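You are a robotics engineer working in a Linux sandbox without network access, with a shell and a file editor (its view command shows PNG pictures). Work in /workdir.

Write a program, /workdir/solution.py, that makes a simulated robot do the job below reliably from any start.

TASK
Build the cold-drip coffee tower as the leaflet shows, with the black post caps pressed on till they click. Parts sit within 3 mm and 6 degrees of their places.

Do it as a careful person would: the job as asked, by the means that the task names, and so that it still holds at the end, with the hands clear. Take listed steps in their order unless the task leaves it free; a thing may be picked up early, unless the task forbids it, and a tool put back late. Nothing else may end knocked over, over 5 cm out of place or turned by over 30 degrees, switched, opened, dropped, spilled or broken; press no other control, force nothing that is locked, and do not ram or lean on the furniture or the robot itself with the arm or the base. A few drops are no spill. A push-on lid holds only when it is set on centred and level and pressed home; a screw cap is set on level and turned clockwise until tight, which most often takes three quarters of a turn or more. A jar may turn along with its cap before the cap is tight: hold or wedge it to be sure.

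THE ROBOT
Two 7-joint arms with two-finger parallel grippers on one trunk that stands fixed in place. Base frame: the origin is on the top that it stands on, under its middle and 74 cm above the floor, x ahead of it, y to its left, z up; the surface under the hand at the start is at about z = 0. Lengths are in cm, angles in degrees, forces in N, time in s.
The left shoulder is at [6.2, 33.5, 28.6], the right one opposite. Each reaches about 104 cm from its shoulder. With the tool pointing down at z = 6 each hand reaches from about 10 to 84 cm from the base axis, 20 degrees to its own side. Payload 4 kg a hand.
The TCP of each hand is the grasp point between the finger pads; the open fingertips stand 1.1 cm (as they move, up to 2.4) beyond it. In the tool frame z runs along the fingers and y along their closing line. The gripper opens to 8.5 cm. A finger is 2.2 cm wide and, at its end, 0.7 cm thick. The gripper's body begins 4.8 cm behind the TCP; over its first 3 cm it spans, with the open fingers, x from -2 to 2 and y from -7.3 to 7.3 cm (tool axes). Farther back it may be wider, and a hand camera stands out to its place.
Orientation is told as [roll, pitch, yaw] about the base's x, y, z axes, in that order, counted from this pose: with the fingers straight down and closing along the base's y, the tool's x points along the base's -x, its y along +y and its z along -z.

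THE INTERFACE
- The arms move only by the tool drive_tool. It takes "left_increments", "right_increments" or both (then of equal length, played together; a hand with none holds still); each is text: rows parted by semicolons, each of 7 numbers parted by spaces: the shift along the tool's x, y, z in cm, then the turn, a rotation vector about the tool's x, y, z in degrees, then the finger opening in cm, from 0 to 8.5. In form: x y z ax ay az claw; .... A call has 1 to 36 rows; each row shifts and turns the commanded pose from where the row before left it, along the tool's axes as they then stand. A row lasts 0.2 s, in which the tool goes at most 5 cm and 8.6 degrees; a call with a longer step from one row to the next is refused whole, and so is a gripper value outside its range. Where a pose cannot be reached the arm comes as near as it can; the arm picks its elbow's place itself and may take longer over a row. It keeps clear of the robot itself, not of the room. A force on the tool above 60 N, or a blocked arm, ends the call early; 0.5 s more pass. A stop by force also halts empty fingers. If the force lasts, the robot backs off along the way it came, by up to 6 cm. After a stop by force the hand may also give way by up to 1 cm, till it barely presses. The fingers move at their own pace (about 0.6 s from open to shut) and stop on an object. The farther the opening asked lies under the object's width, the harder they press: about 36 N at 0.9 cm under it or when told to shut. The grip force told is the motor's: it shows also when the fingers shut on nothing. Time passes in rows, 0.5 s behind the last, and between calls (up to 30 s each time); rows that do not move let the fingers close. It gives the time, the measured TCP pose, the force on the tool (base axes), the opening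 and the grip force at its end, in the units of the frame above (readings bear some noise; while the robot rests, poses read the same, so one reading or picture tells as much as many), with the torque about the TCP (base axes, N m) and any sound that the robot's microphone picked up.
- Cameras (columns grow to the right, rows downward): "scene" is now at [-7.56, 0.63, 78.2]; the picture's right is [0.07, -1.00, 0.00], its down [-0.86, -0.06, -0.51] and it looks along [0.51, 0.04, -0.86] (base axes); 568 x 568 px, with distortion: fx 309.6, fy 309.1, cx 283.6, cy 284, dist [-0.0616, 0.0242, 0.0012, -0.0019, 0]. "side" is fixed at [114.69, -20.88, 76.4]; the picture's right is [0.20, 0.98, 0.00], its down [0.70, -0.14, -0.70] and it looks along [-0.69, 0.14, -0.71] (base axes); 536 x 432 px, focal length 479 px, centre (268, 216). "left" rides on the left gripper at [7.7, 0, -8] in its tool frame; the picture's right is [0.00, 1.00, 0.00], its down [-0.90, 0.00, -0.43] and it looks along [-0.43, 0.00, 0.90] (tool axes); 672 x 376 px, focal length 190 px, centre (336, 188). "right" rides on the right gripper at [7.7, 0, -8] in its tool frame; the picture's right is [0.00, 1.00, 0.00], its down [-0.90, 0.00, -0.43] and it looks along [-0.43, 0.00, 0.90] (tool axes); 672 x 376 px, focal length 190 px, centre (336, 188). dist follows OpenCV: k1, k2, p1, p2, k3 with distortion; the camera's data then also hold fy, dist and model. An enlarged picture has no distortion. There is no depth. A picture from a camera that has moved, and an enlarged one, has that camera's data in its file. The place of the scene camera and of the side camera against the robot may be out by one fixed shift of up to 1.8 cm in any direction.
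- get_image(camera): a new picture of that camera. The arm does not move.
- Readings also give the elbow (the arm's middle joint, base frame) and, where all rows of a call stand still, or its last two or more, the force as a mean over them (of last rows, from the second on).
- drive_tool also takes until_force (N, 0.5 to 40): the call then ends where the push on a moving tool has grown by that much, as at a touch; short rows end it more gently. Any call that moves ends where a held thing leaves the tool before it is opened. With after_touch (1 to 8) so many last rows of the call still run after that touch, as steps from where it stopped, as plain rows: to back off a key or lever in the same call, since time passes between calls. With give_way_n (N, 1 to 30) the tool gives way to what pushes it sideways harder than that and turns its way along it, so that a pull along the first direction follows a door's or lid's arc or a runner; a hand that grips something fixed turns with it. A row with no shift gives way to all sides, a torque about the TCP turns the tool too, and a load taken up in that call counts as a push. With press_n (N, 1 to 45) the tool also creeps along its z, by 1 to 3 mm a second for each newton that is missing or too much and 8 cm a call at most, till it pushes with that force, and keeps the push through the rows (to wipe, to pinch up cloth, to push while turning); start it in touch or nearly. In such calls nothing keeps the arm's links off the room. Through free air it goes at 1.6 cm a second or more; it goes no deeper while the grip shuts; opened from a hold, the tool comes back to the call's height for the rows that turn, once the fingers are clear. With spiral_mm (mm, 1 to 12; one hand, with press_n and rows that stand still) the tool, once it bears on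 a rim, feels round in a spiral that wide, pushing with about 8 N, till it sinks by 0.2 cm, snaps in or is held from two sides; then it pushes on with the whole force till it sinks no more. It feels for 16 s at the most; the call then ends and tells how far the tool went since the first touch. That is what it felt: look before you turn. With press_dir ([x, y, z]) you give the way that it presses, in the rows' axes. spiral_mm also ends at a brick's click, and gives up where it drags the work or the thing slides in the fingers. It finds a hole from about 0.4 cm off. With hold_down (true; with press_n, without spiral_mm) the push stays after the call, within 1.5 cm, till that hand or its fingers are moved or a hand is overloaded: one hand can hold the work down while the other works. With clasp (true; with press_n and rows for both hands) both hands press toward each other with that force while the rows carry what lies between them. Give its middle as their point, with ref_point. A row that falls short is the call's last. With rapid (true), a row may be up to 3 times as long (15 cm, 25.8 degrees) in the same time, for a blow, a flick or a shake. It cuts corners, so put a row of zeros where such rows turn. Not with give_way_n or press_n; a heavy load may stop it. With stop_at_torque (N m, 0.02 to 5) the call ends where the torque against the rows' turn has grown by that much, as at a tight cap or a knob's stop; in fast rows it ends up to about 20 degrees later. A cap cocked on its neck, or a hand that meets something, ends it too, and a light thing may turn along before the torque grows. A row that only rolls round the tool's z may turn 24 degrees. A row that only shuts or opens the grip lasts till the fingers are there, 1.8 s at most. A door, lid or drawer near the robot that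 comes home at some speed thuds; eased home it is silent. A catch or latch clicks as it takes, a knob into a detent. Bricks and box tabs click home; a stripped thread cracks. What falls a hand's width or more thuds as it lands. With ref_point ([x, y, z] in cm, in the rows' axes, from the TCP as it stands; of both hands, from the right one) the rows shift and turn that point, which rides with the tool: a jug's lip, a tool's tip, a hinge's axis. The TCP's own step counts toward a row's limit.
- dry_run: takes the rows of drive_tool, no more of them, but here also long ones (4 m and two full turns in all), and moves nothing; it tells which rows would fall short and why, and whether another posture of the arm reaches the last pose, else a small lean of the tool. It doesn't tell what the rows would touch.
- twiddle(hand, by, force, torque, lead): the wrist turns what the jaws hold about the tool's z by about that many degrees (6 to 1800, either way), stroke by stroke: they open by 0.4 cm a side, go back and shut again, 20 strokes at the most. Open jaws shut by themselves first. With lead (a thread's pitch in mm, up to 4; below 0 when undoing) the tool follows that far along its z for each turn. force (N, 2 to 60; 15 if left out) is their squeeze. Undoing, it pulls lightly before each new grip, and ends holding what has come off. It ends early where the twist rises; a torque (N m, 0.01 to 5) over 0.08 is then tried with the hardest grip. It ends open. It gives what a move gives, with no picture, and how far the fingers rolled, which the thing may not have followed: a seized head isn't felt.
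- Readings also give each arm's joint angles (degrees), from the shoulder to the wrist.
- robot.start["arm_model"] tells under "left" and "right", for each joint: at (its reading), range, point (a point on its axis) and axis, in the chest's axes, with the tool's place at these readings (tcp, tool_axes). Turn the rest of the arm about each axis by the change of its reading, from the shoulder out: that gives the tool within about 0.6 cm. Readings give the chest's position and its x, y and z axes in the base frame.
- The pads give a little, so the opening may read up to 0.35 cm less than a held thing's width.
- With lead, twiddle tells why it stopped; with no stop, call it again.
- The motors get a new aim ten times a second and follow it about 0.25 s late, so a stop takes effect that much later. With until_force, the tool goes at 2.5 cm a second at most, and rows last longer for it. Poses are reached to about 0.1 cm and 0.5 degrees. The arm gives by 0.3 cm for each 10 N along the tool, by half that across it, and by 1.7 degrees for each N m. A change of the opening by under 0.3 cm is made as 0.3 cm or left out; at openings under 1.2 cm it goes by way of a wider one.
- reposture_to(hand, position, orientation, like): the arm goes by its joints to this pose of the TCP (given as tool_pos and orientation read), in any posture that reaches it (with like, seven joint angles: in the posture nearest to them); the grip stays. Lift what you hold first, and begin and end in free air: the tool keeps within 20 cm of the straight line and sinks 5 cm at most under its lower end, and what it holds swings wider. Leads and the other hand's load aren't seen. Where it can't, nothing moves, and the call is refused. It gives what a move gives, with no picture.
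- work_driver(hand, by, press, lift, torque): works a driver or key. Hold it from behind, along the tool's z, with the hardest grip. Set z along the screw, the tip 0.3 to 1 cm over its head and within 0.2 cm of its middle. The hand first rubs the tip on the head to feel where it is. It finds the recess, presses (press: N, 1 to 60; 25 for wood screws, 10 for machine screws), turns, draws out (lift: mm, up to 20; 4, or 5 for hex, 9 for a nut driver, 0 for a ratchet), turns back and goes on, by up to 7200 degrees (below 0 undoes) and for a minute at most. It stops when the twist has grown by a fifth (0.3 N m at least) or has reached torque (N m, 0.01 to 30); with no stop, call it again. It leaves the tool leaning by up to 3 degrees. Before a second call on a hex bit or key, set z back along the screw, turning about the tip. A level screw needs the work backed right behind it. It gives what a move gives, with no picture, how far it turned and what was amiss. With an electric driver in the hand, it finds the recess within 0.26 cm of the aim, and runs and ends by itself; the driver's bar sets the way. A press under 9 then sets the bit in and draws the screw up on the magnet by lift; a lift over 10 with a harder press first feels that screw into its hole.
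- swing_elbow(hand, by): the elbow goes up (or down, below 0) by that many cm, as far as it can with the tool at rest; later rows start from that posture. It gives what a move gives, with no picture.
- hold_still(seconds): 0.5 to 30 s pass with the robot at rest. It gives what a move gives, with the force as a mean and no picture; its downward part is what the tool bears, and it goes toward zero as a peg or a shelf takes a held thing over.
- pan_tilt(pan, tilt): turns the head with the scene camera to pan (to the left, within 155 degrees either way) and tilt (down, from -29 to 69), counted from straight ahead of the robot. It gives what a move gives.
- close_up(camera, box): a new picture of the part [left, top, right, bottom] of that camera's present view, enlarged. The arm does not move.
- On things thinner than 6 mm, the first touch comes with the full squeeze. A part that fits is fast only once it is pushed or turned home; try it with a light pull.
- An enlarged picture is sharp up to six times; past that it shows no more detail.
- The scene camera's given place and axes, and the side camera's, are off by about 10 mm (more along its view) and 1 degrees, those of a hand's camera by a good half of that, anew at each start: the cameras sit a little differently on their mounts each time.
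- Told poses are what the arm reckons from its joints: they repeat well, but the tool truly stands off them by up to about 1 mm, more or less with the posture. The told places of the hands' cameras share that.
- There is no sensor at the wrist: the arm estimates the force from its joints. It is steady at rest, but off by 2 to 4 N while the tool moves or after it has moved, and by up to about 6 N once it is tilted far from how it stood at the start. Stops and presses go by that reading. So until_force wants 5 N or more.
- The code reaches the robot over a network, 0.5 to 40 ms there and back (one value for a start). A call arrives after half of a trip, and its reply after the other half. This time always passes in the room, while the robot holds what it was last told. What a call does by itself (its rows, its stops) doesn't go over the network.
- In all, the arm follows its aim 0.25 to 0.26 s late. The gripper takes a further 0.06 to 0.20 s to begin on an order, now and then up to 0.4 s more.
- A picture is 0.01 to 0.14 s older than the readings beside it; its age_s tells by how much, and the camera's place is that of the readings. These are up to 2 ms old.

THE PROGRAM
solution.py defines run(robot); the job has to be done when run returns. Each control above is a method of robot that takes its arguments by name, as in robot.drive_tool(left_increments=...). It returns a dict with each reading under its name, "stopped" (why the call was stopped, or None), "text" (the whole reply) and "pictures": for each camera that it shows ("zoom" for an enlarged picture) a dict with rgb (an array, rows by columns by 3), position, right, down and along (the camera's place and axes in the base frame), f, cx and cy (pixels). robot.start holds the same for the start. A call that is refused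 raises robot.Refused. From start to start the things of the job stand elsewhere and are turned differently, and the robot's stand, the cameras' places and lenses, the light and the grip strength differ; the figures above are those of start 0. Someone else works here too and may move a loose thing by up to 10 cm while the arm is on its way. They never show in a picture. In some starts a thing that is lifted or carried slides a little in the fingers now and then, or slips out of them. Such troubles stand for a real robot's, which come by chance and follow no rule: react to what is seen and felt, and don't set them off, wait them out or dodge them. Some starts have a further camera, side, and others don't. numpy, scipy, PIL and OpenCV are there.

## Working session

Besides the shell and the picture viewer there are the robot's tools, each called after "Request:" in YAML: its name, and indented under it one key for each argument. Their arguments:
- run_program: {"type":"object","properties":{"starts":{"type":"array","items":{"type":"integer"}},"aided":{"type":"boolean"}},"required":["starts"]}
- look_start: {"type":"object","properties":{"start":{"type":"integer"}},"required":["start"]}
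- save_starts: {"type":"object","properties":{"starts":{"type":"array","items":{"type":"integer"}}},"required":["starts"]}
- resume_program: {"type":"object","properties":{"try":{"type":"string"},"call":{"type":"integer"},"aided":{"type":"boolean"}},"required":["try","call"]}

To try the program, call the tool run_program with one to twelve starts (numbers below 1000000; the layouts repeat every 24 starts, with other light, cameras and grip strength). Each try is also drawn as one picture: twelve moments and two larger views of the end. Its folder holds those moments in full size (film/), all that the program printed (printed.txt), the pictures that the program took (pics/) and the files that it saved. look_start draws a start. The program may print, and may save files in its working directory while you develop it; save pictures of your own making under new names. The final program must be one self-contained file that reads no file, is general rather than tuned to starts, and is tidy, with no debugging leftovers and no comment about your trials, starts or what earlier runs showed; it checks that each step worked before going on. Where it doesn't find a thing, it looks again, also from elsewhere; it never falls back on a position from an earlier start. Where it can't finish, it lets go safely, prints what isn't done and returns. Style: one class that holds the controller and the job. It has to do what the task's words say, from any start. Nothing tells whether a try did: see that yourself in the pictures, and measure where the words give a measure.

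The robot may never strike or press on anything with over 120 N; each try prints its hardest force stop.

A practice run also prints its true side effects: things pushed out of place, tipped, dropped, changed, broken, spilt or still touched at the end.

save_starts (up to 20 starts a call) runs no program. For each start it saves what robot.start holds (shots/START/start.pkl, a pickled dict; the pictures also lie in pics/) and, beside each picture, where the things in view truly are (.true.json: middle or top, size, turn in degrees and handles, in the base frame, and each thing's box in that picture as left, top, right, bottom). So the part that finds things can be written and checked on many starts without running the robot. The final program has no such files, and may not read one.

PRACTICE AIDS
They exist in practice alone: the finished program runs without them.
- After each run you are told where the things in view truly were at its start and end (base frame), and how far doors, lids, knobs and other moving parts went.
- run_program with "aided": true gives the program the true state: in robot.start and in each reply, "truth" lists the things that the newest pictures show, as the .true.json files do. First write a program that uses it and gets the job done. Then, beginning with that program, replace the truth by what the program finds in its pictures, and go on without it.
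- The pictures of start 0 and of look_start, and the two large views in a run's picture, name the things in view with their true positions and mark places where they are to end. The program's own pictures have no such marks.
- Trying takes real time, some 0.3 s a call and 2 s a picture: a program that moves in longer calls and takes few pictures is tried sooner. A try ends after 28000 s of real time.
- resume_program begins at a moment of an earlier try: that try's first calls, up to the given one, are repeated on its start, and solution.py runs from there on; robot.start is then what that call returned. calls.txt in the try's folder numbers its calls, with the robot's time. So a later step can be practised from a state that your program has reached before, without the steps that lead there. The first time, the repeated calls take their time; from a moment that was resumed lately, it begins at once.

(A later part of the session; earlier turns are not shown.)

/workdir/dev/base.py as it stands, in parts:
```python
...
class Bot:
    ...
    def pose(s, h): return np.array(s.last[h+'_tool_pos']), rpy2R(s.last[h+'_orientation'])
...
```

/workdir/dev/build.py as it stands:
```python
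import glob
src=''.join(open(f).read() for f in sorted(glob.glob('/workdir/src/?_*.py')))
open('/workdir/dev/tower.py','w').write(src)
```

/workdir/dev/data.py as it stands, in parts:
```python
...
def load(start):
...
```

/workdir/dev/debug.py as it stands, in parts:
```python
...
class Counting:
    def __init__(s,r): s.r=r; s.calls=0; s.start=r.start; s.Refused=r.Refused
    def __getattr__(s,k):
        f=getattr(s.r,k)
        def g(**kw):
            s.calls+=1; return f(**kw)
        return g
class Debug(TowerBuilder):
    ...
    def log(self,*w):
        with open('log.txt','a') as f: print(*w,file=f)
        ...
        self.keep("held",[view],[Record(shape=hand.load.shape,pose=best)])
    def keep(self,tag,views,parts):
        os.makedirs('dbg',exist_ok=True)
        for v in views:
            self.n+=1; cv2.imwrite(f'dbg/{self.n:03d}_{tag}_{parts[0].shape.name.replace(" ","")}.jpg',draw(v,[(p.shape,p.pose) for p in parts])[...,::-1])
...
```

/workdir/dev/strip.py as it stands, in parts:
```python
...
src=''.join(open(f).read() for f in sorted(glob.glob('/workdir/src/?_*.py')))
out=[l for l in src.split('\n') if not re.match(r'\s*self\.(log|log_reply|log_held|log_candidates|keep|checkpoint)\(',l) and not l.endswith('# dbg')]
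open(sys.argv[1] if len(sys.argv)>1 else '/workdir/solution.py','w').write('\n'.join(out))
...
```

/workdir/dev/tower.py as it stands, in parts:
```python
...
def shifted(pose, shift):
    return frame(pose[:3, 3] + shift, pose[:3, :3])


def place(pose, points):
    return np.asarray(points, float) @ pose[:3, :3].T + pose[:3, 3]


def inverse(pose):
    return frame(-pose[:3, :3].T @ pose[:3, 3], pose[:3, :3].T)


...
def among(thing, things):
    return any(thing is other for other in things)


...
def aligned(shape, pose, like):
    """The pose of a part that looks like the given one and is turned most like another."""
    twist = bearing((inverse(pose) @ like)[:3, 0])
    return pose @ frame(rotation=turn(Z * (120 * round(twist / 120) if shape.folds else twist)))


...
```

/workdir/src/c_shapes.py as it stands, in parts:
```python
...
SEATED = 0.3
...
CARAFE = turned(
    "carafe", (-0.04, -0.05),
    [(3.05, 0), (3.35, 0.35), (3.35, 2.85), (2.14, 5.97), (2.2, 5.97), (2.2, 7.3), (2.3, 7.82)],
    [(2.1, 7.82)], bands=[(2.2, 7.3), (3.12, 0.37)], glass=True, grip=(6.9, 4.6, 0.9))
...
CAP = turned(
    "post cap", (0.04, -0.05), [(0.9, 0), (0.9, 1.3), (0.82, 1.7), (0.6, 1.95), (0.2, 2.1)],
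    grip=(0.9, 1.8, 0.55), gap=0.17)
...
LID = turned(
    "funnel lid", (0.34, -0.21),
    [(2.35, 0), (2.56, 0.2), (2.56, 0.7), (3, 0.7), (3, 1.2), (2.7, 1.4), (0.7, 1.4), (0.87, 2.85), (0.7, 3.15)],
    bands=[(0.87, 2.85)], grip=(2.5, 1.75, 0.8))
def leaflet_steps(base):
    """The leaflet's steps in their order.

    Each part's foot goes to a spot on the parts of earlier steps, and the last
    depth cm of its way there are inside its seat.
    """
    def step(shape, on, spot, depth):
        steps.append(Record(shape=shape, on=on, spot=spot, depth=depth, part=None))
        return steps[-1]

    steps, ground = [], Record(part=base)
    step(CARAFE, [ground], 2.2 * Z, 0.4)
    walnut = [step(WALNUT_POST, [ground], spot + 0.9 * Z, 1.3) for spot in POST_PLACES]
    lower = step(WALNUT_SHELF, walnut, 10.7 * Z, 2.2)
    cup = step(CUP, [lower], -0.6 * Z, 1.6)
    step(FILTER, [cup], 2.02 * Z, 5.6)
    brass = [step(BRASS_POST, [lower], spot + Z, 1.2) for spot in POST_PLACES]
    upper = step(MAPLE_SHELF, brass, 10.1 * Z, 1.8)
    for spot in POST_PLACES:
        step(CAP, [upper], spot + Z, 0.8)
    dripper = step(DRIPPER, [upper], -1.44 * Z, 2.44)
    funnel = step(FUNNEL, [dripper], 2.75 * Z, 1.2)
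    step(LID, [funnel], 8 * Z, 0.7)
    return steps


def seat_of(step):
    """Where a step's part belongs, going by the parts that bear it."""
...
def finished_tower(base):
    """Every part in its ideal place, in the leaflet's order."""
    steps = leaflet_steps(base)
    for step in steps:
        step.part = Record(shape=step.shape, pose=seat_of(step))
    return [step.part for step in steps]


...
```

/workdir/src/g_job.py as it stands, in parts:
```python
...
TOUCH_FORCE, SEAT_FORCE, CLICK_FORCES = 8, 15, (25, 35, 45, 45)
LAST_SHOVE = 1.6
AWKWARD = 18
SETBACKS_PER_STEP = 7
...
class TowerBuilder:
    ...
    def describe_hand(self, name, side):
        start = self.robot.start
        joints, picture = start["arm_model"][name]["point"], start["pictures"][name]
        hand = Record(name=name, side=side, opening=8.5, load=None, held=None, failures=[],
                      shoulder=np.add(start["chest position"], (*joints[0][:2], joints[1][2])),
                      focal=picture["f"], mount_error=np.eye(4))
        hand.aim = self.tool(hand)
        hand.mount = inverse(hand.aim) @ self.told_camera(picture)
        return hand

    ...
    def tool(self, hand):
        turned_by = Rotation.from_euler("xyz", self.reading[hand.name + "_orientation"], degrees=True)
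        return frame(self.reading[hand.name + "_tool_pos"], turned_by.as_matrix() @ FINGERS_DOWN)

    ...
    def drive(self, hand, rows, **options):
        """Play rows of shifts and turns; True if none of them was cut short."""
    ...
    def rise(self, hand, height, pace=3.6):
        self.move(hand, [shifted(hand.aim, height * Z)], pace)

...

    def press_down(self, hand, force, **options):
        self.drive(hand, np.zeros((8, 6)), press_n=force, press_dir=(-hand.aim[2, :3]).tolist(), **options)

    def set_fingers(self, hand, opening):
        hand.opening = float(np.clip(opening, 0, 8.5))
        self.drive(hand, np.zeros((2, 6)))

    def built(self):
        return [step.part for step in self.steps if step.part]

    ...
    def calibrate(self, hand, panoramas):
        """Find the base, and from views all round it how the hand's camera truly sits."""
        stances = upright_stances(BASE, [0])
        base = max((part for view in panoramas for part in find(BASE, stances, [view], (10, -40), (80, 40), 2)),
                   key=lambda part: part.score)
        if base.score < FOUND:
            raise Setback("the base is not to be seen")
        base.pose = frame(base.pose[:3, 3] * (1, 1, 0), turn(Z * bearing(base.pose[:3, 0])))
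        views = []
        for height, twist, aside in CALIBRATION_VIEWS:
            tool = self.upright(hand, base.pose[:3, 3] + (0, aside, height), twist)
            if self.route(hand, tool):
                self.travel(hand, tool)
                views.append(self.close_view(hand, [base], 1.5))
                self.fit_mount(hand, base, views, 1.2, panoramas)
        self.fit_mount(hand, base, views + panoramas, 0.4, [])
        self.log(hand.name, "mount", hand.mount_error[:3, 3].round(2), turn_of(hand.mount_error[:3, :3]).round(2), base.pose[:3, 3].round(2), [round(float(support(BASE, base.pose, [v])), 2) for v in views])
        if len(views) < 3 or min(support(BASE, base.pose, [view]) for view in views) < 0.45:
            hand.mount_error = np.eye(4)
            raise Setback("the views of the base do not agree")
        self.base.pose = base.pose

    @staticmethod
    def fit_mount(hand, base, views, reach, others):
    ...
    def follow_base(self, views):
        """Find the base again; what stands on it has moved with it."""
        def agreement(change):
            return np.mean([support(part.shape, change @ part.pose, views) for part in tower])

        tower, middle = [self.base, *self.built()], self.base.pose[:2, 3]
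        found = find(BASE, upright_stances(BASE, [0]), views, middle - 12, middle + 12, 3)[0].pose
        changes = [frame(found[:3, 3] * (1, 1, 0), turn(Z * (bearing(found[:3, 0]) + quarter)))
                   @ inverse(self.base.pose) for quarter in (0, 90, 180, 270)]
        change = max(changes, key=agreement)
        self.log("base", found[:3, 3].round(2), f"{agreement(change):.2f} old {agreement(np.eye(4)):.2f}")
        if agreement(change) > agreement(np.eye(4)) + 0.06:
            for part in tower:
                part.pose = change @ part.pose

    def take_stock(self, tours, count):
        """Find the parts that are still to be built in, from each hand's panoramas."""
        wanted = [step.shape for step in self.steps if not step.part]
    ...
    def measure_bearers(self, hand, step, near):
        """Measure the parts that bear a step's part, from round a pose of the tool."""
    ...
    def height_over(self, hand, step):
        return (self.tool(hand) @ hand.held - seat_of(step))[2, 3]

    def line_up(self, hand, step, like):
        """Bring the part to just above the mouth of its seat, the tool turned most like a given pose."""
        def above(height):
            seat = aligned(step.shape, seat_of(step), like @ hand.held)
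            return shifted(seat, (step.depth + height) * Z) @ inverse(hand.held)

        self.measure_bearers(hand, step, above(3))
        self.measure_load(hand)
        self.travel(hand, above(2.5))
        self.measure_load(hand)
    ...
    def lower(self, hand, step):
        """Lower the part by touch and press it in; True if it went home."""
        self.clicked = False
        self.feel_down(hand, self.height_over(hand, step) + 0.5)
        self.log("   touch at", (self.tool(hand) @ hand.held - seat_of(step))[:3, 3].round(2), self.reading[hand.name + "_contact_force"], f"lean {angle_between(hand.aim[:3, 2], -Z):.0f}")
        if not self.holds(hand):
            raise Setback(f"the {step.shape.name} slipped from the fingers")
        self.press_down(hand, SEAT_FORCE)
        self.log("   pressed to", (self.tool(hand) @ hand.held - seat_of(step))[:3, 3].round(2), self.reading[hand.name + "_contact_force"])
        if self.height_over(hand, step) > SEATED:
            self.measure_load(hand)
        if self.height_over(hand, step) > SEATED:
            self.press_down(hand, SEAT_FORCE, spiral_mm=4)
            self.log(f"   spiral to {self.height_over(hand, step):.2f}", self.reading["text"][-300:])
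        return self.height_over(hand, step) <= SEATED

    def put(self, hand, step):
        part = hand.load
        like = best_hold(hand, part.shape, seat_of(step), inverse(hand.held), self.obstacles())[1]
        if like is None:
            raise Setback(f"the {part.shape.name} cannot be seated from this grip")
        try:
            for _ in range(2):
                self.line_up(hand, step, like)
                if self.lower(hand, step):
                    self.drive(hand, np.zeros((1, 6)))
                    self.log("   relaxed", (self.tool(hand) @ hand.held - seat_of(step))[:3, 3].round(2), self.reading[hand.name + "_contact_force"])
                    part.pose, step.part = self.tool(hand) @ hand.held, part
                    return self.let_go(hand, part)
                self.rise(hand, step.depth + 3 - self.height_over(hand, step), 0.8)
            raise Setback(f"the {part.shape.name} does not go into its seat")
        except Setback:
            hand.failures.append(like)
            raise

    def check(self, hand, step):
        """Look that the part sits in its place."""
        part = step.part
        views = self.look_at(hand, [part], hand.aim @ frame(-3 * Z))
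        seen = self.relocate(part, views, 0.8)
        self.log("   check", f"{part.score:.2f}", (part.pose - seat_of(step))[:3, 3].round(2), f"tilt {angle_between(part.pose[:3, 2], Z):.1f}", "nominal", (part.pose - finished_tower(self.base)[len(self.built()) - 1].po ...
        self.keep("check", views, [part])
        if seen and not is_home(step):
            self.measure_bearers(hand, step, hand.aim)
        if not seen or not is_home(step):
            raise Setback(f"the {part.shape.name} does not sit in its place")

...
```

```bash
cd /workdir; ls runs/016_start17 runs/016_start17/pics | head -20; cat dev/truth.py; python3 -c "
import json,glob
f=sorted(glob.glob('shots/0/pics/*scene*.true.json'))[0]
d=json.load(open(f)); print(json.dumps(d)[:1800])"; grep -n "bearer base\|mount" runs/016_start17/log.txt | cut -c1-200
```

```text
runs/016_start17:
calls.txt
dbg
film
film.png
log.txt
pics
printed.txt
solution.py
state

runs/016_start17/pics:
000_left.json
000_left.png
000_right.json
000_right.png
000_scene.json
000_scene.png
000_side.json
000_side.png
import json,glob
def truth(s):
    T={}
    for f in sorted(glob.glob(f'/workdir/shots/{s}/pics/*.true.json')):
        for t in json.load(open(f))['things']:
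            T[(t['name'],tuple(t['centre']))]=t
    return list(T.values())
if __name__=='__main__':
    for s in range(24):
        T=truth(s)
        b=[t for t in T if 'base' in t['name']][0]
        odd=[f"{t['name'].split()[-1]}({t['centre'][0]:.0f},{t['centre'][1]:.0f},{t['centre'][2]:.1f})t{t['tilt']}" for t in T if t['tilt']>2]
        far=[f"{t['name'].split()[-1]}({t['centre'][0]:.0f},{t['centre'][1]:.0f})" for t in T if t['centre'][0]<30 or t['centre'][0]>66 or abs(t['centre'][1])>50]
        print(s,len(T),'base',b['centre'][:2],b['yaw'],'|',' '.join(odd),'|',' '.join(far))
{"time_s": 0.0, "things": [{"name": "coffee tower base", "centre": [40.2, -8.0, 1.3], "size": [18.0, 18.0, 2.6], "yaw": 129.0, "tilt": 0, "foot_top_z": [0.0, 2.6], "box": [286, 243, 367, 315]}, {"name": "walnut post", "centre": [71.1, -36.4, 7.8], "size": [2.0, 2.0, 12.9], "yaw": 135.0, "tilt": 0, "foot_top_z": [1.3, 14.2], "box": [406, 175, 424, 205]}, {"name": "brass post", "centre": [64.6, -39.1, 6.6], "size": [2.0, 2.0, 11.9], "yaw": 135.0, "tilt": 0, "foot_top_z": [0.6, 12.5], "box": [416, 194, 434, 223]}, {"name": "walnut post", "centre": [67.2, -32.5, 7.8], "size": [2.0, 2.0, 12.9], "yaw": 135.0, "tilt": 0, "foot_top_z": [1.3, 14.2], "box": [396, 183, 413, 213]}, {"name": "brass post", "centre": [60.7, -35.2, 6.6], "size": [2.0, 2.0, 11.9], "yaw": 135.0, "tilt": 0, "foot_top_z": [0.6, 12.5], "box": [406, 202, 423, 231]}, {"name": "walnut post", "centre": [63.3, -28.7, 7.8], "size": [2.0, 2.0, 12.9], "yaw": 135.0, "tilt": 0, "foot_top_z": [1.3, 14.2], "box": [386, 191, 402, 221]}, {"name": "brass post", "centre": [56.8, -31.3, 6.6], "size": [2.0, 2.0, 11.9], "yaw": 135.0, "tilt": 0, "foot_top_z": [0.6, 12.5], "box": [395, 211, 412, 239]}, {"name": "walnut shelf", "centre": [76.2, -24.1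, 2.5], "size": [13.9, 12.7, 1.0], "yaw": 135.0, "tilt": 0, "foot_top_z": [2.0, 3.0], "box": [347, 172, 387, 202]}, {"name": "maple shelf", "centre": [67.0, -18.6, 2.5], "size": [13.9, 12.7, 1.0], "yaw": -165.0, "tilt": 0, "foot_top_z": [2.0, 3.0], "box": [335, 195, 377, 228]}, {"name": "coffee carafe", "centre": [27.9, 9.7, 5.2], "size": [6.7, 6.7, 7.9], "yaw": -56.0, "tilt": 0, "foot_top_z": [1.2, 9.1], "box": [248, 290, 274, 322]}, {"name": "brewing cup", "centre": [22.2, 19.1, 5.0], "size": [5.5, 5.5, 7.6], "yaw": 139.0, "tilt": 0, "foot_top_z": [1.2, 8.8], "box": [207, 306, 233,
2:left mount [0.07 0.14 0.45] [0.5  0.08 0.63] [42.27 -2.88  0.  ] [0.87, 0.83, 0.87, 0.82, 0.83]
3:right mount [-0.02 -0.17 -0.13] [0.34 0.43 0.01] [42.32 -2.65 -0.  ] [0.87, 0.85, 0.87, 0.9, 0.83]
31:   bearer base [42.26 -2.87  1.36] tilt 0.1 0.80 moved [-0.06 -0.22  0.06]
45:   bearer base [42.33 -2.63  1.33] tilt 0.1 0.70 moved [ 0.07  0.24 -0.03]
59:   bearer base [42.32 -2.64  1.33] tilt 0.0 0.69 moved [-0.01 -0.01  0.  ]
73:   bearer base [42.34 -2.62  1.3 ] tilt 0.2 0.63 moved [ 0.02  0.01 -0.03]
```

```bash
cd /workdir; python3 - <<'EOF'
import re
p='src/g_job.py'; s=open(p).read()
s=s.replace('''    def press_down(self, hand, force, **options):
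        self.drive(hand, np.zeros((8, 6)), press_n=force, press_dir=(-hand.aim[2, :3]).tolist(), **options)
''','''    def press_down(self, hand, force, **options):
        """Push down with this force, and ease off again."""
        self.drive(hand, np.zeros((8, 6)), press_n=force, press_dir=(-hand.aim[2, :3]).tolist(), **options)
        self.log("   pressing", self.tool(hand)[:3, 3].round(2), self.reading[hand.name + "_contact_force"])
        self.rise(hand, ARM_GIVE * max(self.reading[hand.name + "_contact_force"][2] - 3, 0), 0.3)
        hand.aim = self.tool(hand)
''')
s=s.replace('''LAST_SHOVE = 1.6
''','''ARM_GIVE = 0.03
LAST_SHOVE = 1.6
PLAY = 0.06
''')
s=s.replace('''focal=picture["f"], mount_error=np.eye(4))''','''focal=picture["f"], mount_error=np.eye(4), centre=None)''')
s=s.replace('''        self.base.pose = base.pose

''','''        self.base.pose, hand.centre = base.pose, base.pose[:3, 3]

''')
s=s.replace('''                part.pose = change @ part.pose
''','''                part.pose = change @ part.pose
            for hand in self.hands:
                hand.centre = place(change, hand.centre)
''')
s=s.replace('''        def above(height):
            seat = aligned(step.shape, seat_of(step), like @ hand.held)
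            return shifted(seat, (step.depth + height) * Z) @ inverse(hand.held)

        self.measure_bearers(hand, step, above(3))
''','''        def above(height):
            drift = (np.mean([under.part.pose[:3, 3] for under in step.on], 0) - hand.centre) * (1, 1, 0)
            seat = shifted(aligned(step.shape, seat_of(step), like @ hand.held), -np.clip(drift / 2, -PLAY, PLAY))
            return shifted(seat, (step.depth + height) * Z) @ inverse(hand.held)

        self.measure_bearers(hand, step, above(3))
''')
s=s.replace('''        self.press_down(hand, SEAT_FORCE)
        self.log("   pressed to", (self.tool(hand) @ hand.held - seat_of(step))[:3, 3].round(2), self.reading[hand.name + "_contact_force"])
''','''        if step.shape in (CAP, LID) or self.height_over(hand, step) > SEATED / 2:
            self.press_down(hand, SEAT_FORCE)
            self.log("   pressed to", (self.tool(hand) @ hand.held - seat_of(step))[:3, 3].round(2), self.reading[hand.name + "_contact_force"])
'''.replace("step.shape in (CAP, LID)","among(step.shape, (CAP, LID))"))
s=s.replace('''                    self.drive(hand, np.zeros((1, 6)))
                    self.log("   relaxed", (self.tool(hand) @ hand.held - seat_of(step))[:3, 3].round(2), self.reading[hand.name + "_contact_force"])
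''','')
s=s.replace(''', "nominal", (part.pose - finished_tower(self.base)[len(self.built()) - 1].pose)[:3, 3].round(2))
''',''')
        self.log_truth(hand, part)
''')
open(p,'w').write(s)
p='src/c_shapes.py'; s=open(p).read()
s=s.replace("step(CARAFE, [ground], 2.2 * Z, 0.4)","step(CARAFE, [ground], 2.3 * Z, 0.4)").replace("spot + 0.9 * Z, 1.3)","spot + Z, 1.3)")
open(p,'w').write(s)
p='dev/debug.py'; s=open(p).read()
s=s.replace('''            s.calls+=1; return f(**kw)
''','''            s.calls+=1; r=f(**kw); s.note(r); return r
''').replace('''s.Refused=r.Refused
''','''s.Refused=r.Refused; s.truth=[]; s.base=None; s.note(r.start)
    def note(s,r):
        if r.get('truth'):
            t=r['truth']; s.truth=t['things'] if isinstance(t,dict) else t
            s.base=next((x for x in s.truth if 'tower base' in x['name']),s.base)
''')
s=s.replace('''    def keep(self''','''    def log_truth(self,hand,part):
        m=place(part.pose,part.shape.middle); r=self.robot
        if r.truth and r.base:
            t=min(r.truth,key=lambda x:np.linalg.norm(np.array(x['centre'])-m))
            self.log('   TRUE',t['name'],'|',hand.name,(np.array(t['centre'])-r.base['centre'])[:2].round(2),t['centre'][2],t['tilt'],'own',(m-hand.centre)[:2].round(2))
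    def keep(self''')
open(p,'w').write(s)
p='dev/strip.py'; s=open(p).read()
s=s.replace("log|log_reply|log_held|log_candidates|keep","log\\w*|keep")
open(p,'w').write(s)
EOF
python3 dev/build.py; python3 -c "
import sys; sys.path.insert(0,'dev'); import debug"; cat dev/strip.py; cat solution.py
```

```text
import glob,re,sys
src=''.join(open(f).read() for f in sorted(glob.glob('/workdir/src/?_*.py')))
out=[l for l in src.split('\n') if not re.match(r'\s*self\.(log\w*|keep|checkpoint)\(',l) and not l.endswith('# dbg')]
open(sys.argv[1] if len(sys.argv)>1 else '/workdir/solution.py','w').write('\n'.join(out))
print(len(out),'lines')
import sys; sys.path.insert(0,'/workdir/dev')
from debug import run
```

Request:
run_program:
  starts: [25,28,29,31,32,34,35,36]
  aided: true

```text
start 25: the program ran to its end; ended at 771 s after 574 calls; force stops 0; side effects: none; picture: runs/017_start25/film.png
truly, at the start (base frame, cm): coffee tower base middle [45.6, -7.8, 1.3], turned 105.0 degrees; walnut post middle [44.5, -46.0, 7.8], turned 90.0 degrees; brass post middle [38.0, -43.3, 6.6], turned 90.0 degrees; walnut post middle [44.5, -40.5, 7.8], turned 90.0 degrees; brass post middle [38.0, -37.8, 6.6], turned 90.0 degrees; walnut post middle [44.5, -35.0, 7.8], turned 90.0 degrees; brass post middle [38.0, -32.3, 6.6], turned 90.0 degrees; walnut shelf middle [56.8, -40.9, 2.5], turned 90.0 degrees; maple shelf middle [54.2, -30.5, 2.5], turned 150.0 degrees; coffee carafe middle [52.8, 18.8, 5.2], turned 111.0 degrees; brewing cup middle [47.5, 27.7, 5.0], turned 95.0 degrees; steel filter middle [35.5, 17.0, 4.8], turned 175.0 degrees; brass dripper middle [54.1, 28.5, 3.2], turned -173.0 degrees; water funnel middle [64.4, 36.1, 5.6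], turned 118.0 degrees; funnel lid middle [65.1, 4.1, 1.6], turned 140.0 degrees; post cap middle [45.0, -29.0, 2.3], turned 0.0 degrees
truly, at the end (base frame, cm): coffee tower base middle [45.6, -7.8, 1.3], turned 105.0 degrees; walnut post middle [39.3, -9.4, 7.5], turned -180.0 degrees; brass post middle [50.3, -12.4, 18.7], turned 135.0 degrees; walnut post middle [47.3, -1.4, 7.5], turned 136.0 degrees; brass post middle [47.3, -1.4, 18.7], turned -165.0 degrees; walnut post middle [50.3, -12.4, 7.5], turned 150.0 degrees; brass post middle [39.3, -9.4, 18.7], turned 135.0 degrees; walnut shelf middle [44.1, -8.2, 12.2], turned 105.0 degrees; maple shelf middle [46.8, -8.9, 23.2], turned -135.0 degrees; coffee carafe middle [45.6, -7.7, 6.2], turned 81.0 degrees; brewing cup middle [45.7, -7.8, 14.9], turned 64.0 degrees; steel filter middle [45.6, -7.9, 16.7], turned 159.0 degrees; brass dripper middle [45.6, -7.8, 23.3], turned 172.0 degrees; water funnel middle [45.6, -7.8, 28.4], turned 88.0 degrees; funnel lid middle [45.6, -7.8, 33.6], turned 129.0 degrees; post cap middle [39.3, -9.4, 24.8], turned 0.0 degrees
The tower is built.
built 17 real 1314 s

start 28: the program ran to its end; ended at 754 s after 574 calls; force stops 0; side effects: none; picture: runs/017_start28/film.png
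truly, at the start (base frame, cm): coffee tower base middle [45.9, -8.0, 1.3], turned 114.0 degrees; walnut post middle [44.5, -46.0, 7.8], turned 90.0 degrees; brass post middle [38.0, -43.3, 6.6], turned 90.0 degrees; walnut post middle [44.5, -40.5, 7.8], turned 90.0 degrees; brass post middle [38.0, -37.8, 6.6], turned 90.0 degrees; walnut post middle [44.5, -35.0, 7.8], turned 90.0 degrees; brass post middle [38.0, -32.3, 6.6], turned 90.0 degrees; walnut shelf middle [56.8, -40.9, 2.5], turned 90.0 degrees; maple shelf middle [54.2, -30.5, 2.5], turned 150.0 degrees; coffee carafe middle [54.7, 16.5, 5.2], turned -88.0 degrees; brewing cup middle [47.0, 27.3, 5.0], turned 86.0 degrees; steel filter middle [39.4, 18.7, 4.8], turned 88.0 degrees; brass dripper middle [58.4, 26.0, 3.5], turned 86.0 degrees; water funnel middle [50.6, 37.0, 5.6], turned -101.0 degrees; funnel lid middle [66.4, 34.8, 2.5], turned -67.0 degrees; post cap middle [45.0, -29.0, 2.3], turned 0.0 degrees
truly, at the end (base frame, cm): coffee tower base middle [45.9, -8.0, 1.3], turned 114.0 degrees; walnut post middle [39.9, -10.7, 7.5], turned 177.0 degrees; brass post middle [46.6, -1.4, 18.7], turned -165.0 degrees; walnut post middle [51.3, -11.9, 7.5], turned 170.0 degrees; brass post middle [39.9, -10.7, 18.7], turned 173.0 degrees; walnut post middle [46.6, -1.4, 7.5], turned 135.0 degrees; brass post middle [51.3, -11.8, 18.7], turned 120.0 degrees; walnut shelf middle [44.4, -8.6, 12.2], turned 114.0 degrees; maple shelf middle [47.3, -8.9, 23.2], turned -126.0 degrees; coffee carafe middle [45.8, -8.0, 6.2], turned -118.0 degrees; brewing cup middle [45.9, -8.0, 14.9], turned 11.0 degrees; steel filter middle [46.0, -8.1, 16.7], turned 57.0 degrees; brass dripper middle [45.9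, -8.0, 23.3], turned 63.0 degrees; water funnel middle [45.9, -8.0, 28.4], turned -146.0 degrees; funnel lid middle [45.9, -8.0, 33.6], turned -111.0 degrees; post cap middle [46.6, -1.4, 24.8], turned 0.0 degrees
The tower is built.
built 17 real 1309 s

start 29: the program ran to its end; ended at 826 s after 646 calls; force stops 0; side effects: none; picture: runs/017_start29/film.png
truly, at the start (base frame, cm): coffee tower base middle [43.2, -7.3, 1.3], turned 88.0 degrees; walnut post middle [44.5, -46.0, 7.8], turned 90.0 degrees; brass post middle [38.0, -43.3, 6.6], turned 90.0 degrees; walnut post middle [44.5, -40.5, 7.8], turned 90.0 degrees; brass post middle [38.0, -37.8, 6.6], turned 90.0 degrees; walnut post middle [44.5, -35.0, 7.8], turned 90.0 degrees; brass post middle [38.0, -32.3, 6.6], turned 90.0 degrees; walnut shelf middle [56.8, -40.9, 2.5], turned 90.0 degrees; maple shelf middle [54.2, -30.5, 2.5], turned 150.0 degrees; coffee carafe middle [38.8, 9.4, 4.6], turned 89.0 degrees; brewing cup middle [47.0, 25.5, 5.0], turned 90.0 degrees; steel filter middle [54.1, 23.4, 4.8], turned 154.0 degrees; brass dripper middle [39.6, 17.7, 3.2], turned -10.0 degrees; water funnel middle [45.0, 44.0, 4.4], turned 23.0 degrees; funnel lid middle [58.2, 36.7, 2.8], turned 67.0 degrees; post cap middle [45.0, -29.0, 2.3], turned 0.0 degrees
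truly, at the end (base frame, cm): coffee tower base middle [43.2, -7.3, 1.3], turned 88.0 degrees; walnut post middle [36.6, -7.1, 7.5], turned -153.0 degrees; brass post middle [46.7, -1.7, 18.7], turned -165.0 degrees; walnut post middle [46.3, -13.2, 7.5], turned 180.0 degrees; brass post middle [36.6, -7.1, 18.7], turned -165.0 degrees; walnut post middle [46.6, -1.7, 7.5], turned 145.0 degrees; brass post middle [46.3, -13.1, 18.7], turned 125.0 degrees; walnut shelf middle [41.5, -7.3, 12.2], turned 88.0 degrees; maple shelf middle [44.0, -8.8, 23.2], turned -152.0 degrees; coffee carafe middle [43.2, -7.3, 6.2], turned 90.0 degrees; brewing cup middle [43.2, -7.4, 14.9], turned 61.0 degrees; steel filter middle [43.3, -7.5, 16.7], turned 111.0 degrees; brass dripper middle [43.2, -7.3, 23.3], turned -39.0 degrees; water funnel middle [43.2, -7.3, 28.4], turned -37.0 degrees; funnel lid middle [43.2, -7.4, 33.6], turned 6.0 degrees; post cap middle [36.6, -7.1, 24.8], turned 28.0 degrees
Setback at the funnel lid: the funnel lid has been moved
The tower is built.
built 17 real 1400 s

start 31: the program did not end by itself; ended at 91 s after 82 calls; force stops 0; side effects: none; picture: runs/017_start31/film.png
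truly, at the start (base frame, cm): coffee tower base middle [39.7, -0.9, 1.3], turned 93.0 degrees; walnut post middle [39.5, -41.0, 7.8], turned 90.0 degrees; brass post middle [33.0, -38.3, 6.6], turned 90.0 degrees; walnut post middle [39.5, -35.5, 7.8], turned 90.0 degrees; brass post middle [33.0, -32.8, 6.6], turned 90.0 degrees; walnut post middle [39.5, -30.0, 7.8], turned 90.0 degrees; brass post middle [33.0, -27.3, 6.6], turned 90.0 degrees; walnut shelf middle [51.8, -35.9, 2.5], turned 90.0 degrees; maple shelf middle [49.2, -25.5, 2.5], turned 150.0 degrees; coffee carafe middle [36.0, 19.4, 5.2], turned -31.0 degrees; brewing cup middle [44.1, 29.7, 5.0], turned 88.0 degrees; steel filter middle [52.5, 23.4, 4.8], turned 69.0 degrees; brass dripper middle [37.6, 29.9, 3.2], turned 91.0 degrees; water funnel middle [46.2, 49.0, 4.4], turned 10.0 degrees; funnel lid middle [57.7, 11.8, 1.6], turned 47.0 degrees; post cap middle [40.0, -24.0, 2.3], turned 0.0 degrees
truly, at the end (base frame, cm): coffee tower base middle [39.7, -0.9, 1.3], turned 93.0 degrees; walnut post middle [39.5, -41.0, 7.8], turned 90.0 degrees; brass post middle [33.0, -38.3, 6.6], turned 90.0 degrees; walnut post middle [39.5, -35.5, 7.8], turned 90.0 degrees; brass post middle [33.0, -32.8, 6.6], turned 90.0 degrees; walnut post middle [39.5, -30.0, 7.8], turned 90.0 degrees; brass post middle [33.0, -27.3, 6.6], turned 90.0 degrees; walnut shelf middle [51.8, -35.9, 2.5], turned 90.0 degrees; maple shelf middle [49.2, -25.5, 2.5], turned 150.0 degrees; coffee carafe middle [36.0, 19.4, 5.2], turned -31.0 degrees; brewing cup middle [44.1, 29.7, 5.0], turned 88.0 degrees; steel filter middle [52.5, 23.4, 4.8], turned 69.0 degrees; brass dripper middle [37.6, 29.9, 3.2], turned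 91.0 degrees; water funnel middle [46.2, 49.0, 4.4], turned 10.0 degrees; funnel lid middle [57.7, 11.8, 1.6], turned 47.0 degrees; post cap middle [40.0, -24.0, 2.3], turned 0.0 degrees

start 32: the program ran to its end; ended at 827 s after 643 calls; force stops 0; side effects: none; picture: runs/017_start32/film.png
truly, at the start (base frame, cm): coffee tower base middle [44.3, 6.2, 1.3], turned 93.0 degrees; walnut post middle [44.4, -36.2, 7.8], turned 89.0 degrees; brass post middle [38.0, -33.4, 6.6], turned 89.0 degrees; walnut post middle [44.5, -30.7, 7.8], turned 89.0 degrees; brass post middle [38.1, -27.9, 6.6], turned 89.0 degrees; walnut post middle [44.6, -25.2, 7.8], turned 89.0 degrees; brass post middle [38.2, -22.4, 6.6], turned 89.0 degrees; walnut shelf middle [56.9, -31.4, 2.5], turned 89.0 degrees; maple shelf middle [54.4, -20.9, 2.5], turned 149.0 degrees; coffee carafe middle [36.6, 22.2, 5.2], turned -47.0 degrees; brewing cup middle [47.3, 35.0, 5.0], turned 87.0 degrees; steel filter middle [57.7, 21.9, 4.8], turned -139.0 degrees; brass dripper middle [54.9, 30.1, 3.2], turned -53.0 degrees; water funnel middle [56.2, 46.0, 5.6], turned 158.0 degrees; funnel lid middle [66.7, 41.1, 2.4], turned 31.0 degrees; post cap middle [45.2, -19.2, 2.3], turned -1.0 degrees
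truly, at the end (base frame, cm): coffee tower base middle [44.4, 6.2, 1.3], turned 93.0 degrees; walnut post middle [37.8, 5.9, 7.5], turned -151.0 degrees; brass post middle [37.8, 5.9, 18.7], turned 157.0 degrees; walnut post middle [47.9, 0.7, 7.5], turned 103.0 degrees; brass post middle [47.4, 12.1, 18.7], turned 73.0 degrees; walnut post middle [47.4, 12.1, 7.5], turned 132.0 degrees; brass post middle [48.0, 0.7, 18.7], turned 104.0 degrees; walnut shelf middle [42.8, 6.2, 12.2], turned 93.0 degrees; maple shelf middle [45.3, 4.8, 23.2], turned -147.0 degrees; coffee carafe middle [44.4, 6.2, 6.2], turned -62.0 degrees; brewing cup middle [44.4, 6.2, 14.9], turned 56.0 degrees; steel filter middle [44.4, 6.2, 16.7], turned -154.0 degrees; brass dripper middle [44.4, 6.2, 23.3], turned -78.0 degrees; water funnel middle [44.4, 6.2, 28.4], turned 113.0 degrees; funnel lid middle [44.4, 6.1, 33.6], turned -14.0 degrees; post cap middle [37.8, 5.9, 24.8], turned -2.0 degrees
Setback at the walnut shelf: stopped in row 15 (right hand): the held thing left the tool; the commanded pose is now the measured one
The tower is built.
built 17 real 1407 s

start 34: the program ran to its end; ended at 954 s after 799 calls; force stops 0; side effects: none; picture: runs/017_start34/film.png
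truly, at the start (base frame, cm): coffee tower base middle [43.1, -2.1, 1.3], turned 113.0 degrees; walnut post middle [44.5, -41.0, 7.8], turned 90.0 degrees; brass post middle [38.0, -38.3, 6.6], turned 90.0 degrees; walnut post middle [44.5, -35.5, 7.8], turned 90.0 degrees; brass post middle [38.0, -32.8, 6.6], turned 90.0 degrees; walnut post middle [44.5, -30.0, 7.8], turned 90.0 degrees; brass post middle [38.0, -27.3, 6.6], turned 90.0 degrees; walnut shelf middle [56.8, -35.9, 2.5], turned 90.0 degrees; maple shelf middle [54.2, -25.5, 2.5], turned 150.0 degrees; coffee carafe middle [46.6, 23.1, 5.2], turned -173.0 degrees; brewing cup middle [46.0, 32.7, 5.0], turned 86.0 degrees; steel filter middle [54.9, 18.7, 4.8], turned -33.0 degrees; brass dripper middle [37.5, 21.8, 3.2], turned 121.0 degrees; water funnel middle [36.2, 37.4, 5.6], turned 135.0 degrees; funnel lid middle [60.9, 48.4, 1.6], turned 117.0 degrees; post cap middle [45.0, -24.0, 2.3], turned 0.0 degrees
truly, at the end (base frame, cm): coffee tower base middle [43.2, -2.1, 1.3], turned 113.0 degrees; walnut post middle [37.0, -4.7, 7.5], turned -165.0 degrees; brass post middle [44.0, 4.4, 18.7], turned -160.0 degrees; walnut post middle [44.0, 4.4, 7.5], turned 126.0 degrees; brass post middle [48.4, -6.1, 18.7], turned 115.0 degrees; walnut post middle [48.4, -6.1, 7.5], turned 45.0 degrees; brass post middle [37.1, -4.7, 18.7], turned 75.0 degrees; walnut shelf middle [41.6, -2.8, 12.2], turned 113.0 degrees; maple shelf middle [41.7, -2.8, 23.2], turned 113.0 degrees; coffee carafe middle [43.1, -2.1, 6.2], turned 145.0 degrees; brewing cup middle [43.2, -2.2, 14.9], turned 39.0 degrees; steel filter middle [43.2, -2.3, 16.7], turned -63.0 degrees; brass dripper middle [43.2, -2.2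, 23.3], turned 91.0 degrees; water funnel middle [43.2, -2.3, 28.4], turned 75.0 degrees; funnel lid middle [43.3, -2.4, 33.6], turned 58.0 degrees; post cap middle [44.0, 4.4, 24.8], turned 15.0 degrees
Setback at the carafe: the carafe has been moved
Setback at the maple shelf: the maple shelf is not in the fingers
Setback at the maple shelf: the fingers met something at the maple shelf
The tower is built.
built 17 real 1635 s

start 35: the program did not end by itself; ended at 90 s after 82 calls; force stops 0; side effects: none; picture: runs/017_start35/film.png
truly, at the start (base frame, cm): coffee tower base middle [46.3, -2.2, 1.3], turned 82.0 degrees; walnut post middle [44.5, -45.6, 7.8], turned 92.0 degrees; brass post middle [37.9, -43.1, 6.6], turned 92.0 degrees; walnut post middle [44.3, -40.1, 7.8], turned 92.0 degrees; brass post middle [37.8, -37.6, 6.6], turned 92.0 degrees; walnut post middle [44.2, -34.6, 7.8], turned 92.0 degrees; brass post middle [37.6, -32.2, 6.6], turned 92.0 degrees; walnut shelf middle [56.7, -40.2, 2.5], turned 92.0 degrees; maple shelf middle [53.7, -29.9, 2.5], turned 152.0 degrees; coffee carafe middle [38.7, 13.0, 5.2], turned -89.0 degrees; brewing cup middle [46.4, 26.2, 5.0], turned 93.0 degrees; steel filter middle [36.0, 28.7, 4.8], turned -66.0 degrees; brass dripper middle [50.1, 19.6, 3.2], turned 5.0 degrees; water funnel middle [36.7, 37.3, 5.6], turned -76.0 degrees; funnel lid middle [66.4, 19.8, 2.3], turned 3.0 degrees; post cap middle [44.5, -28.6, 2.3], turned 2.0 degrees
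truly, at the end (base frame, cm): coffee tower base middle [46.3, -2.2, 1.3], turned 82.0 degrees; walnut post middle [44.5, -45.6, 7.8], turned 92.0 degrees; brass post middle [37.9, -43.1, 6.6], turned 92.0 degrees; walnut post middle [44.3, -40.1, 7.8], turned 92.0 degrees; brass post middle [37.8, -37.6, 6.6], turned 92.0 degrees; walnut post middle [44.2, -34.6, 7.8], turned 92.0 degrees; brass post middle [37.6, -32.2, 6.6], turned 92.0 degrees; walnut shelf middle [56.7, -40.2, 2.5], turned 92.0 degrees; maple shelf middle [53.7, -29.9, 2.5], turned 152.0 degrees; coffee carafe middle [38.7, 13.0, 5.2], turned -89.0 degrees; brewing cup middle [46.4, 26.2, 5.0], turned 93.0 degrees; steel filter middle [36.0, 28.7, 4.8], turned -66.0 degrees; brass dripper middle [50.1, 19.6, 3.2], turned 5.0 degrees; water funnel middle [36.7, 37.3, 5.6], turned -76.0 degrees; funnel lid middle [66.4, 19.8, 2.3], turned 3.0 degrees; post cap middle [44.5, -28.6, 2.3], turned 2.0 degrees

start 36: the program ran to its end; ended at 834 s after 654 calls; force stops 0; side effects: none; picture: runs/017_start36/film.png
truly, at the start (base frame, cm): coffee tower base middle [46.2, 4.1, 1.3], turned 89.0 degrees; walnut post middle [43.8, -36.8, 7.8], turned 88.0 degrees; brass post middle [37.4, -33.9, 6.6], turned 88.0 degrees; walnut post middle [44.1, -31.4, 7.8], turned 88.0 degrees; brass post middle [37.7, -28.4, 6.6], turned 88.0 degrees; walnut post middle [44.3, -25.9, 7.8], turned 88.0 degrees; brass post middle [37.9, -22.9, 6.6], turned 88.0 degrees; walnut shelf middle [56.4, -32.3, 2.5], turned 88.0 degrees; maple shelf middle [54.2, -21.8, 2.5], turned 148.0 degrees; coffee carafe middle [53.1, 25.6, 5.2], turned -83.0 degrees; brewing cup middle [47.0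, 35.5, 5.0], turned 90.0 degrees; steel filter middle [55.0, 18.1, 3.6], turned 2.0 degrees; brass dripper middle [53.9, 34.4, 3.2], turned -51.0 degrees; water funnel middle [47.5, 52.6, 4.4], turned -79.0 degrees; funnel lid middle [63.7, 51.6, 1.6], turned 171.0 degrees; post cap middle [45.1, -19.9, 2.3], turned -2.0 degrees
truly, at the end (base frame, cm): coffee tower base middle [46.2, 4.1, 1.3], turned 89.0 degrees; walnut post middle [39.6, 4.3, 7.5], turned -168.0 degrees; brass post middle [49.4, -1.6, 18.7], turned 133.0 degrees; walnut post middle [49.7, 9.7, 7.5], turned 126.0 degrees; brass post middle [39.7, 4.3, 18.7], turned 73.0 degrees; walnut post middle [49.4, -1.7, 7.5], turned 87.0 degrees; brass post middle [49.7, 9.7, 18.7], turned 69.0 degrees; walnut shelf middle [44.6, 4.1, 12.2], turned 89.0 degrees; maple shelf middle [47.0, 2.6, 23.2], turned -151.0 degrees; coffee carafe middle [46.2, 4.1, 6.2], turned -113.0 degrees; brewing cup middle [46.2, 4.1, 14.9], turned 44.0 degrees; steel filter middle [46.2, 4.1, 16.7], turned -27.0 degrees; brass dripper middle [46.3, 4.1, 23.3], turned -81.0 degrees; water funnel middle [46.2, 4.0, 28.4], turned -140.0 degrees; funnel lid middle [46.2, 4.0, 33.6], turned 120.0 degrees; post cap middle [39.7, 4.3, 24.8], turned 42.0 degrees
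Setback at the post cap: the post cap has been moved
The tower is built.
built 17 real 1382 s
```

```bash
cd /workdir; for s in 31 35; do echo == $s; cat runs/017_start$s/printed.txt; cat runs/017_start$s/log.txt | cut -c1-200; tail -2 runs/017_start$s/calls.txt | cut -c1-200; done; free -m; dmesg 2>/dev/null | tail -5; cat /sys/fs/cgroup/memory.events /sys/fs/cgroup/memory.peak /sys/fs/cgroup/memory.max 2>/dev/null; ls -la --time-style=full-iso runs/017_start*/log.txt runs/017_start*/solution.py | cut -c30-
```

```text
== 31
@call 0 troubled False real 0
left mount [ 0.11  0.36 -0.71] [ 0.66 -0.2  -0.28] [39.5  -0.83 -0.  ] [0.88, 0.86, 0.84, 0.74, 0.81]
right mount [-0.04 -0.06 -0.19] [0.17 0.17 0.08] [39.6  -1.03 -0.  ] [0.8, 0.81, 0.83, 0.84, 0.78]
81 87.5 s close_up
82 90.7 s drive_tool
== 35
@call 0 troubled False real 0
left mount [ 0.34 -0.61 -0.13] [-0.54 -0.09  0.02] [46.32 -2.34  0.  ] [0.85, 0.83, 0.75, 0.78, 0.77]
right mount [-0.29 -0.55  0.07] [-0.17  0.02 -0.59] [46.2  -2.06  0.  ] [0.89, 0.89, 0.88, 0.91, 0.82]
81 86.9 s close_up
82 90.2 s drive_tool
               total        used        free      shared  buff/cache   available
Mem:            3984         356        3417          13         443        3628
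Swap:              0           0           0
1 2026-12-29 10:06:19.815432454 +0000 runs/017_start25/log.txt
8 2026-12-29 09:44:28.169976533 +0000 runs/017_start25/solution.py
3 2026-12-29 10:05:58.429538688 +0000 runs/017_start28/log.txt
8 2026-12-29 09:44:11.204831308 +0000 runs/017_start28/solution.py
6 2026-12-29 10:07:29.243565693 +0000 runs/017_start29/log.txt
8 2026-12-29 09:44:11.016701794 +0000 runs/017_start29/solution.py
1 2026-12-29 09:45:57.828101766 +0000 runs/017_start31/log.txt
8 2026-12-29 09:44:08.455017571 +0000 runs/017_start31/solution.py
0 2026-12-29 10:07:35.500618128 +0000 runs/017_start32/log.txt
8 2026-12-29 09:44:10.462952088 +0000 runs/017_start32/solution.py
8 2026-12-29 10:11:41.509262077 +0000 runs/017_start34/log.txt
8 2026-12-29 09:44:28.848761098 +0000 runs/017_start34/solution.py
5 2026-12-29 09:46:34.676103320 +0000 runs/017_start35/log.txt
8 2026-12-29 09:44:27.024025533 +0000 runs/017_start35/solution.py
3 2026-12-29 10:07:29.610544815 +0000 runs/017_start36/log.txt
8 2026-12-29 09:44:29.071216637 +0000 runs/017_start36/solution.py
```

```bash
cd /workdir; cat dev/ts.py; cat dev/data.py; cat dev/collect.py | head -40
```

```text
# offline stock-taking test
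from debug import *
from data import load,V
from t4 import NAMES,cal
import sys
class Fake: pass
class Q(Debug):
    def log(self,*w): pass
for s in map(int,sys.argv[1:]):
    D,T=load(s); t=time.time()
    st=pickle.load(open(f'/workdir/shots/{s}/start.pkl','rb')); r=Fake(); r.start=st
    b=Q(r); tb=[x for x in T if 'base' in x['name']][0]
    b.base.pose=frame((*tb['centre'][:2],0),turn(Z*(tb['yaw']+90))); b.fixed=[b.base]
    tours=[[V(p,cal[s,h]) for p in D[h].pans] for h in ('left','right')]
    b.take_stock(tours,14)
    out=[]
    for p in b.loose:
        e=min(np.linalg.norm(place(p.pose,p.shape.middle)-x['centre']) for x in T if NAMES.get(x['name']) is p.shape)
        if (e>0.5 and not p.shape.folds and not (p.shape is CAP and e<7)) or e>2.2 and p.shape is not CAP: out.append('BAD '+describe(p)+f' {p.score:.2f} e {e:.1f}')
        elif p.score<0.5: out.append(f'{p.shape.name} {p.score:.2f}')
    fake=[]
    for sh in SHAPES.values():
        if sh.grip:
            c=[p for p in b.cands if p.shape is sh and not any(same_thing(p,q) for q in b.loose)]
            m=max(c,key=lambda p:p.score,default=None)
            if m and m.score>0.3: fake.append(f'{sh.name} {m.score:.2f}')
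    out.append('FALSE: '+', '.join(fake))
    print(s,len(b.loose),f'{time.time()-t:.0f}s',' | '.join(out),flush=True)
from vt import *
import glob
def load(start):
    f=sorted(glob.glob(f'/workdir/runs/01[01]_start{start}/log.pkl'))[0]
    L=pickle.load(open(f,'rb')); T=L.pop()['truth']
    for p in L: p['rgb']=cv2.imdecode(p['rgb'],1)
    out={}
    for h in ('left','right'):
        pans=[]
        for k in range(4):
            tiles=[p for p in L if p['cam']==h and p['tag']==f'pan {k}']
            q=dict(tiles[0]); im=np.zeros((750,2016,3),'u1')
            for t in tiles:
                s=q['f']/t['f']; M=np.array([[s,0,q['cx']-.5-s*(t['cx']-.5)],[0,s,q['cy']-.5-s*(t['cy']-.5)]])
                cv2.warpAffine(t['rgb'],M,(2016,750),im,cv2.INTER_NEAREST,cv2.BORDER_TRANSPARENT)
            q['rgb']=im; q['tiles']=[(t['f'],t['cx'],t['cy'],t['rgb'].shape) for t in tiles]; pans.append(q)
        out[h]=Record(pans=pans,base=[p for p in L if p['cam']==h and p['tag']=='base'])
    return out,T
if __name__=='__main__':
    import sys
    D,T=load(int(sys.argv[1])); print(D['left'].pans[0]['tiles'])
    sheet([D[h].pans[k]['rgb'] for k in range(4) for h in D],'/workdir/pics/m1.png',2,0.5)
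import sys; sys.path.insert(0,'/workdir/dev')
from base import *
import cv2
def run(robot):
    b = Bot(robot); S=robot.start
    B = np.array(truth(S,'coffee tower base')[0]['centre'])
    side={'left':1,'right':-1}
    def rot(h,p,tw=0): return down(180+tw+np.degrees(np.arctan2(p[1]-33*side[h],p[0]-6)))
    home={h:[42,40*s,38] for h,s in side.items()}
    for h in side:
        p=b.pose(h)[0]; b.move(h,[p[0],p[1],max(p[2],36)])
    for h in sorted(side,key=lambda h:-side[h]*b.pose(h)[0][1])[::-1]: repost(b,h,home[h],rot(h,home[h]))
    def go(h,p,tw=0):
        b.move(h,p,rot(h,p,tw)); r=b.grip(h,8.5)
        e=np.linalg.norm(b.pose(h)[0]-p)
        if e>0.4: print('short',h,p,round(e,1))
    for h,s in side.items():
        for k,p in enumerate([(52,44*s,38),(58,14*s,38),(32,12*s,38),(36,34*s,38)]):
            go(h,p)
            for r in range(2):
                for c in range(3): b.shot(h,[224*c,125*r,224*c+224,125*r+125],f'pan {k}')
        for z,tw in ((30,0),(30,110),(17,60),(17,-60),(30,-110)):
            go(h,[B[0],B[1],z],tw); zoom_at(b,h,[B[0],B[1],2.2],10.5,'base')
        go(h,[B[0],B[1],36]); go(h,home[h])
    for p in b.log: p['rgb']=cv2.imencode('.png',p['rgb'])[1]
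    b.log.append(dict(truth=S['truth'])); b.save()
```

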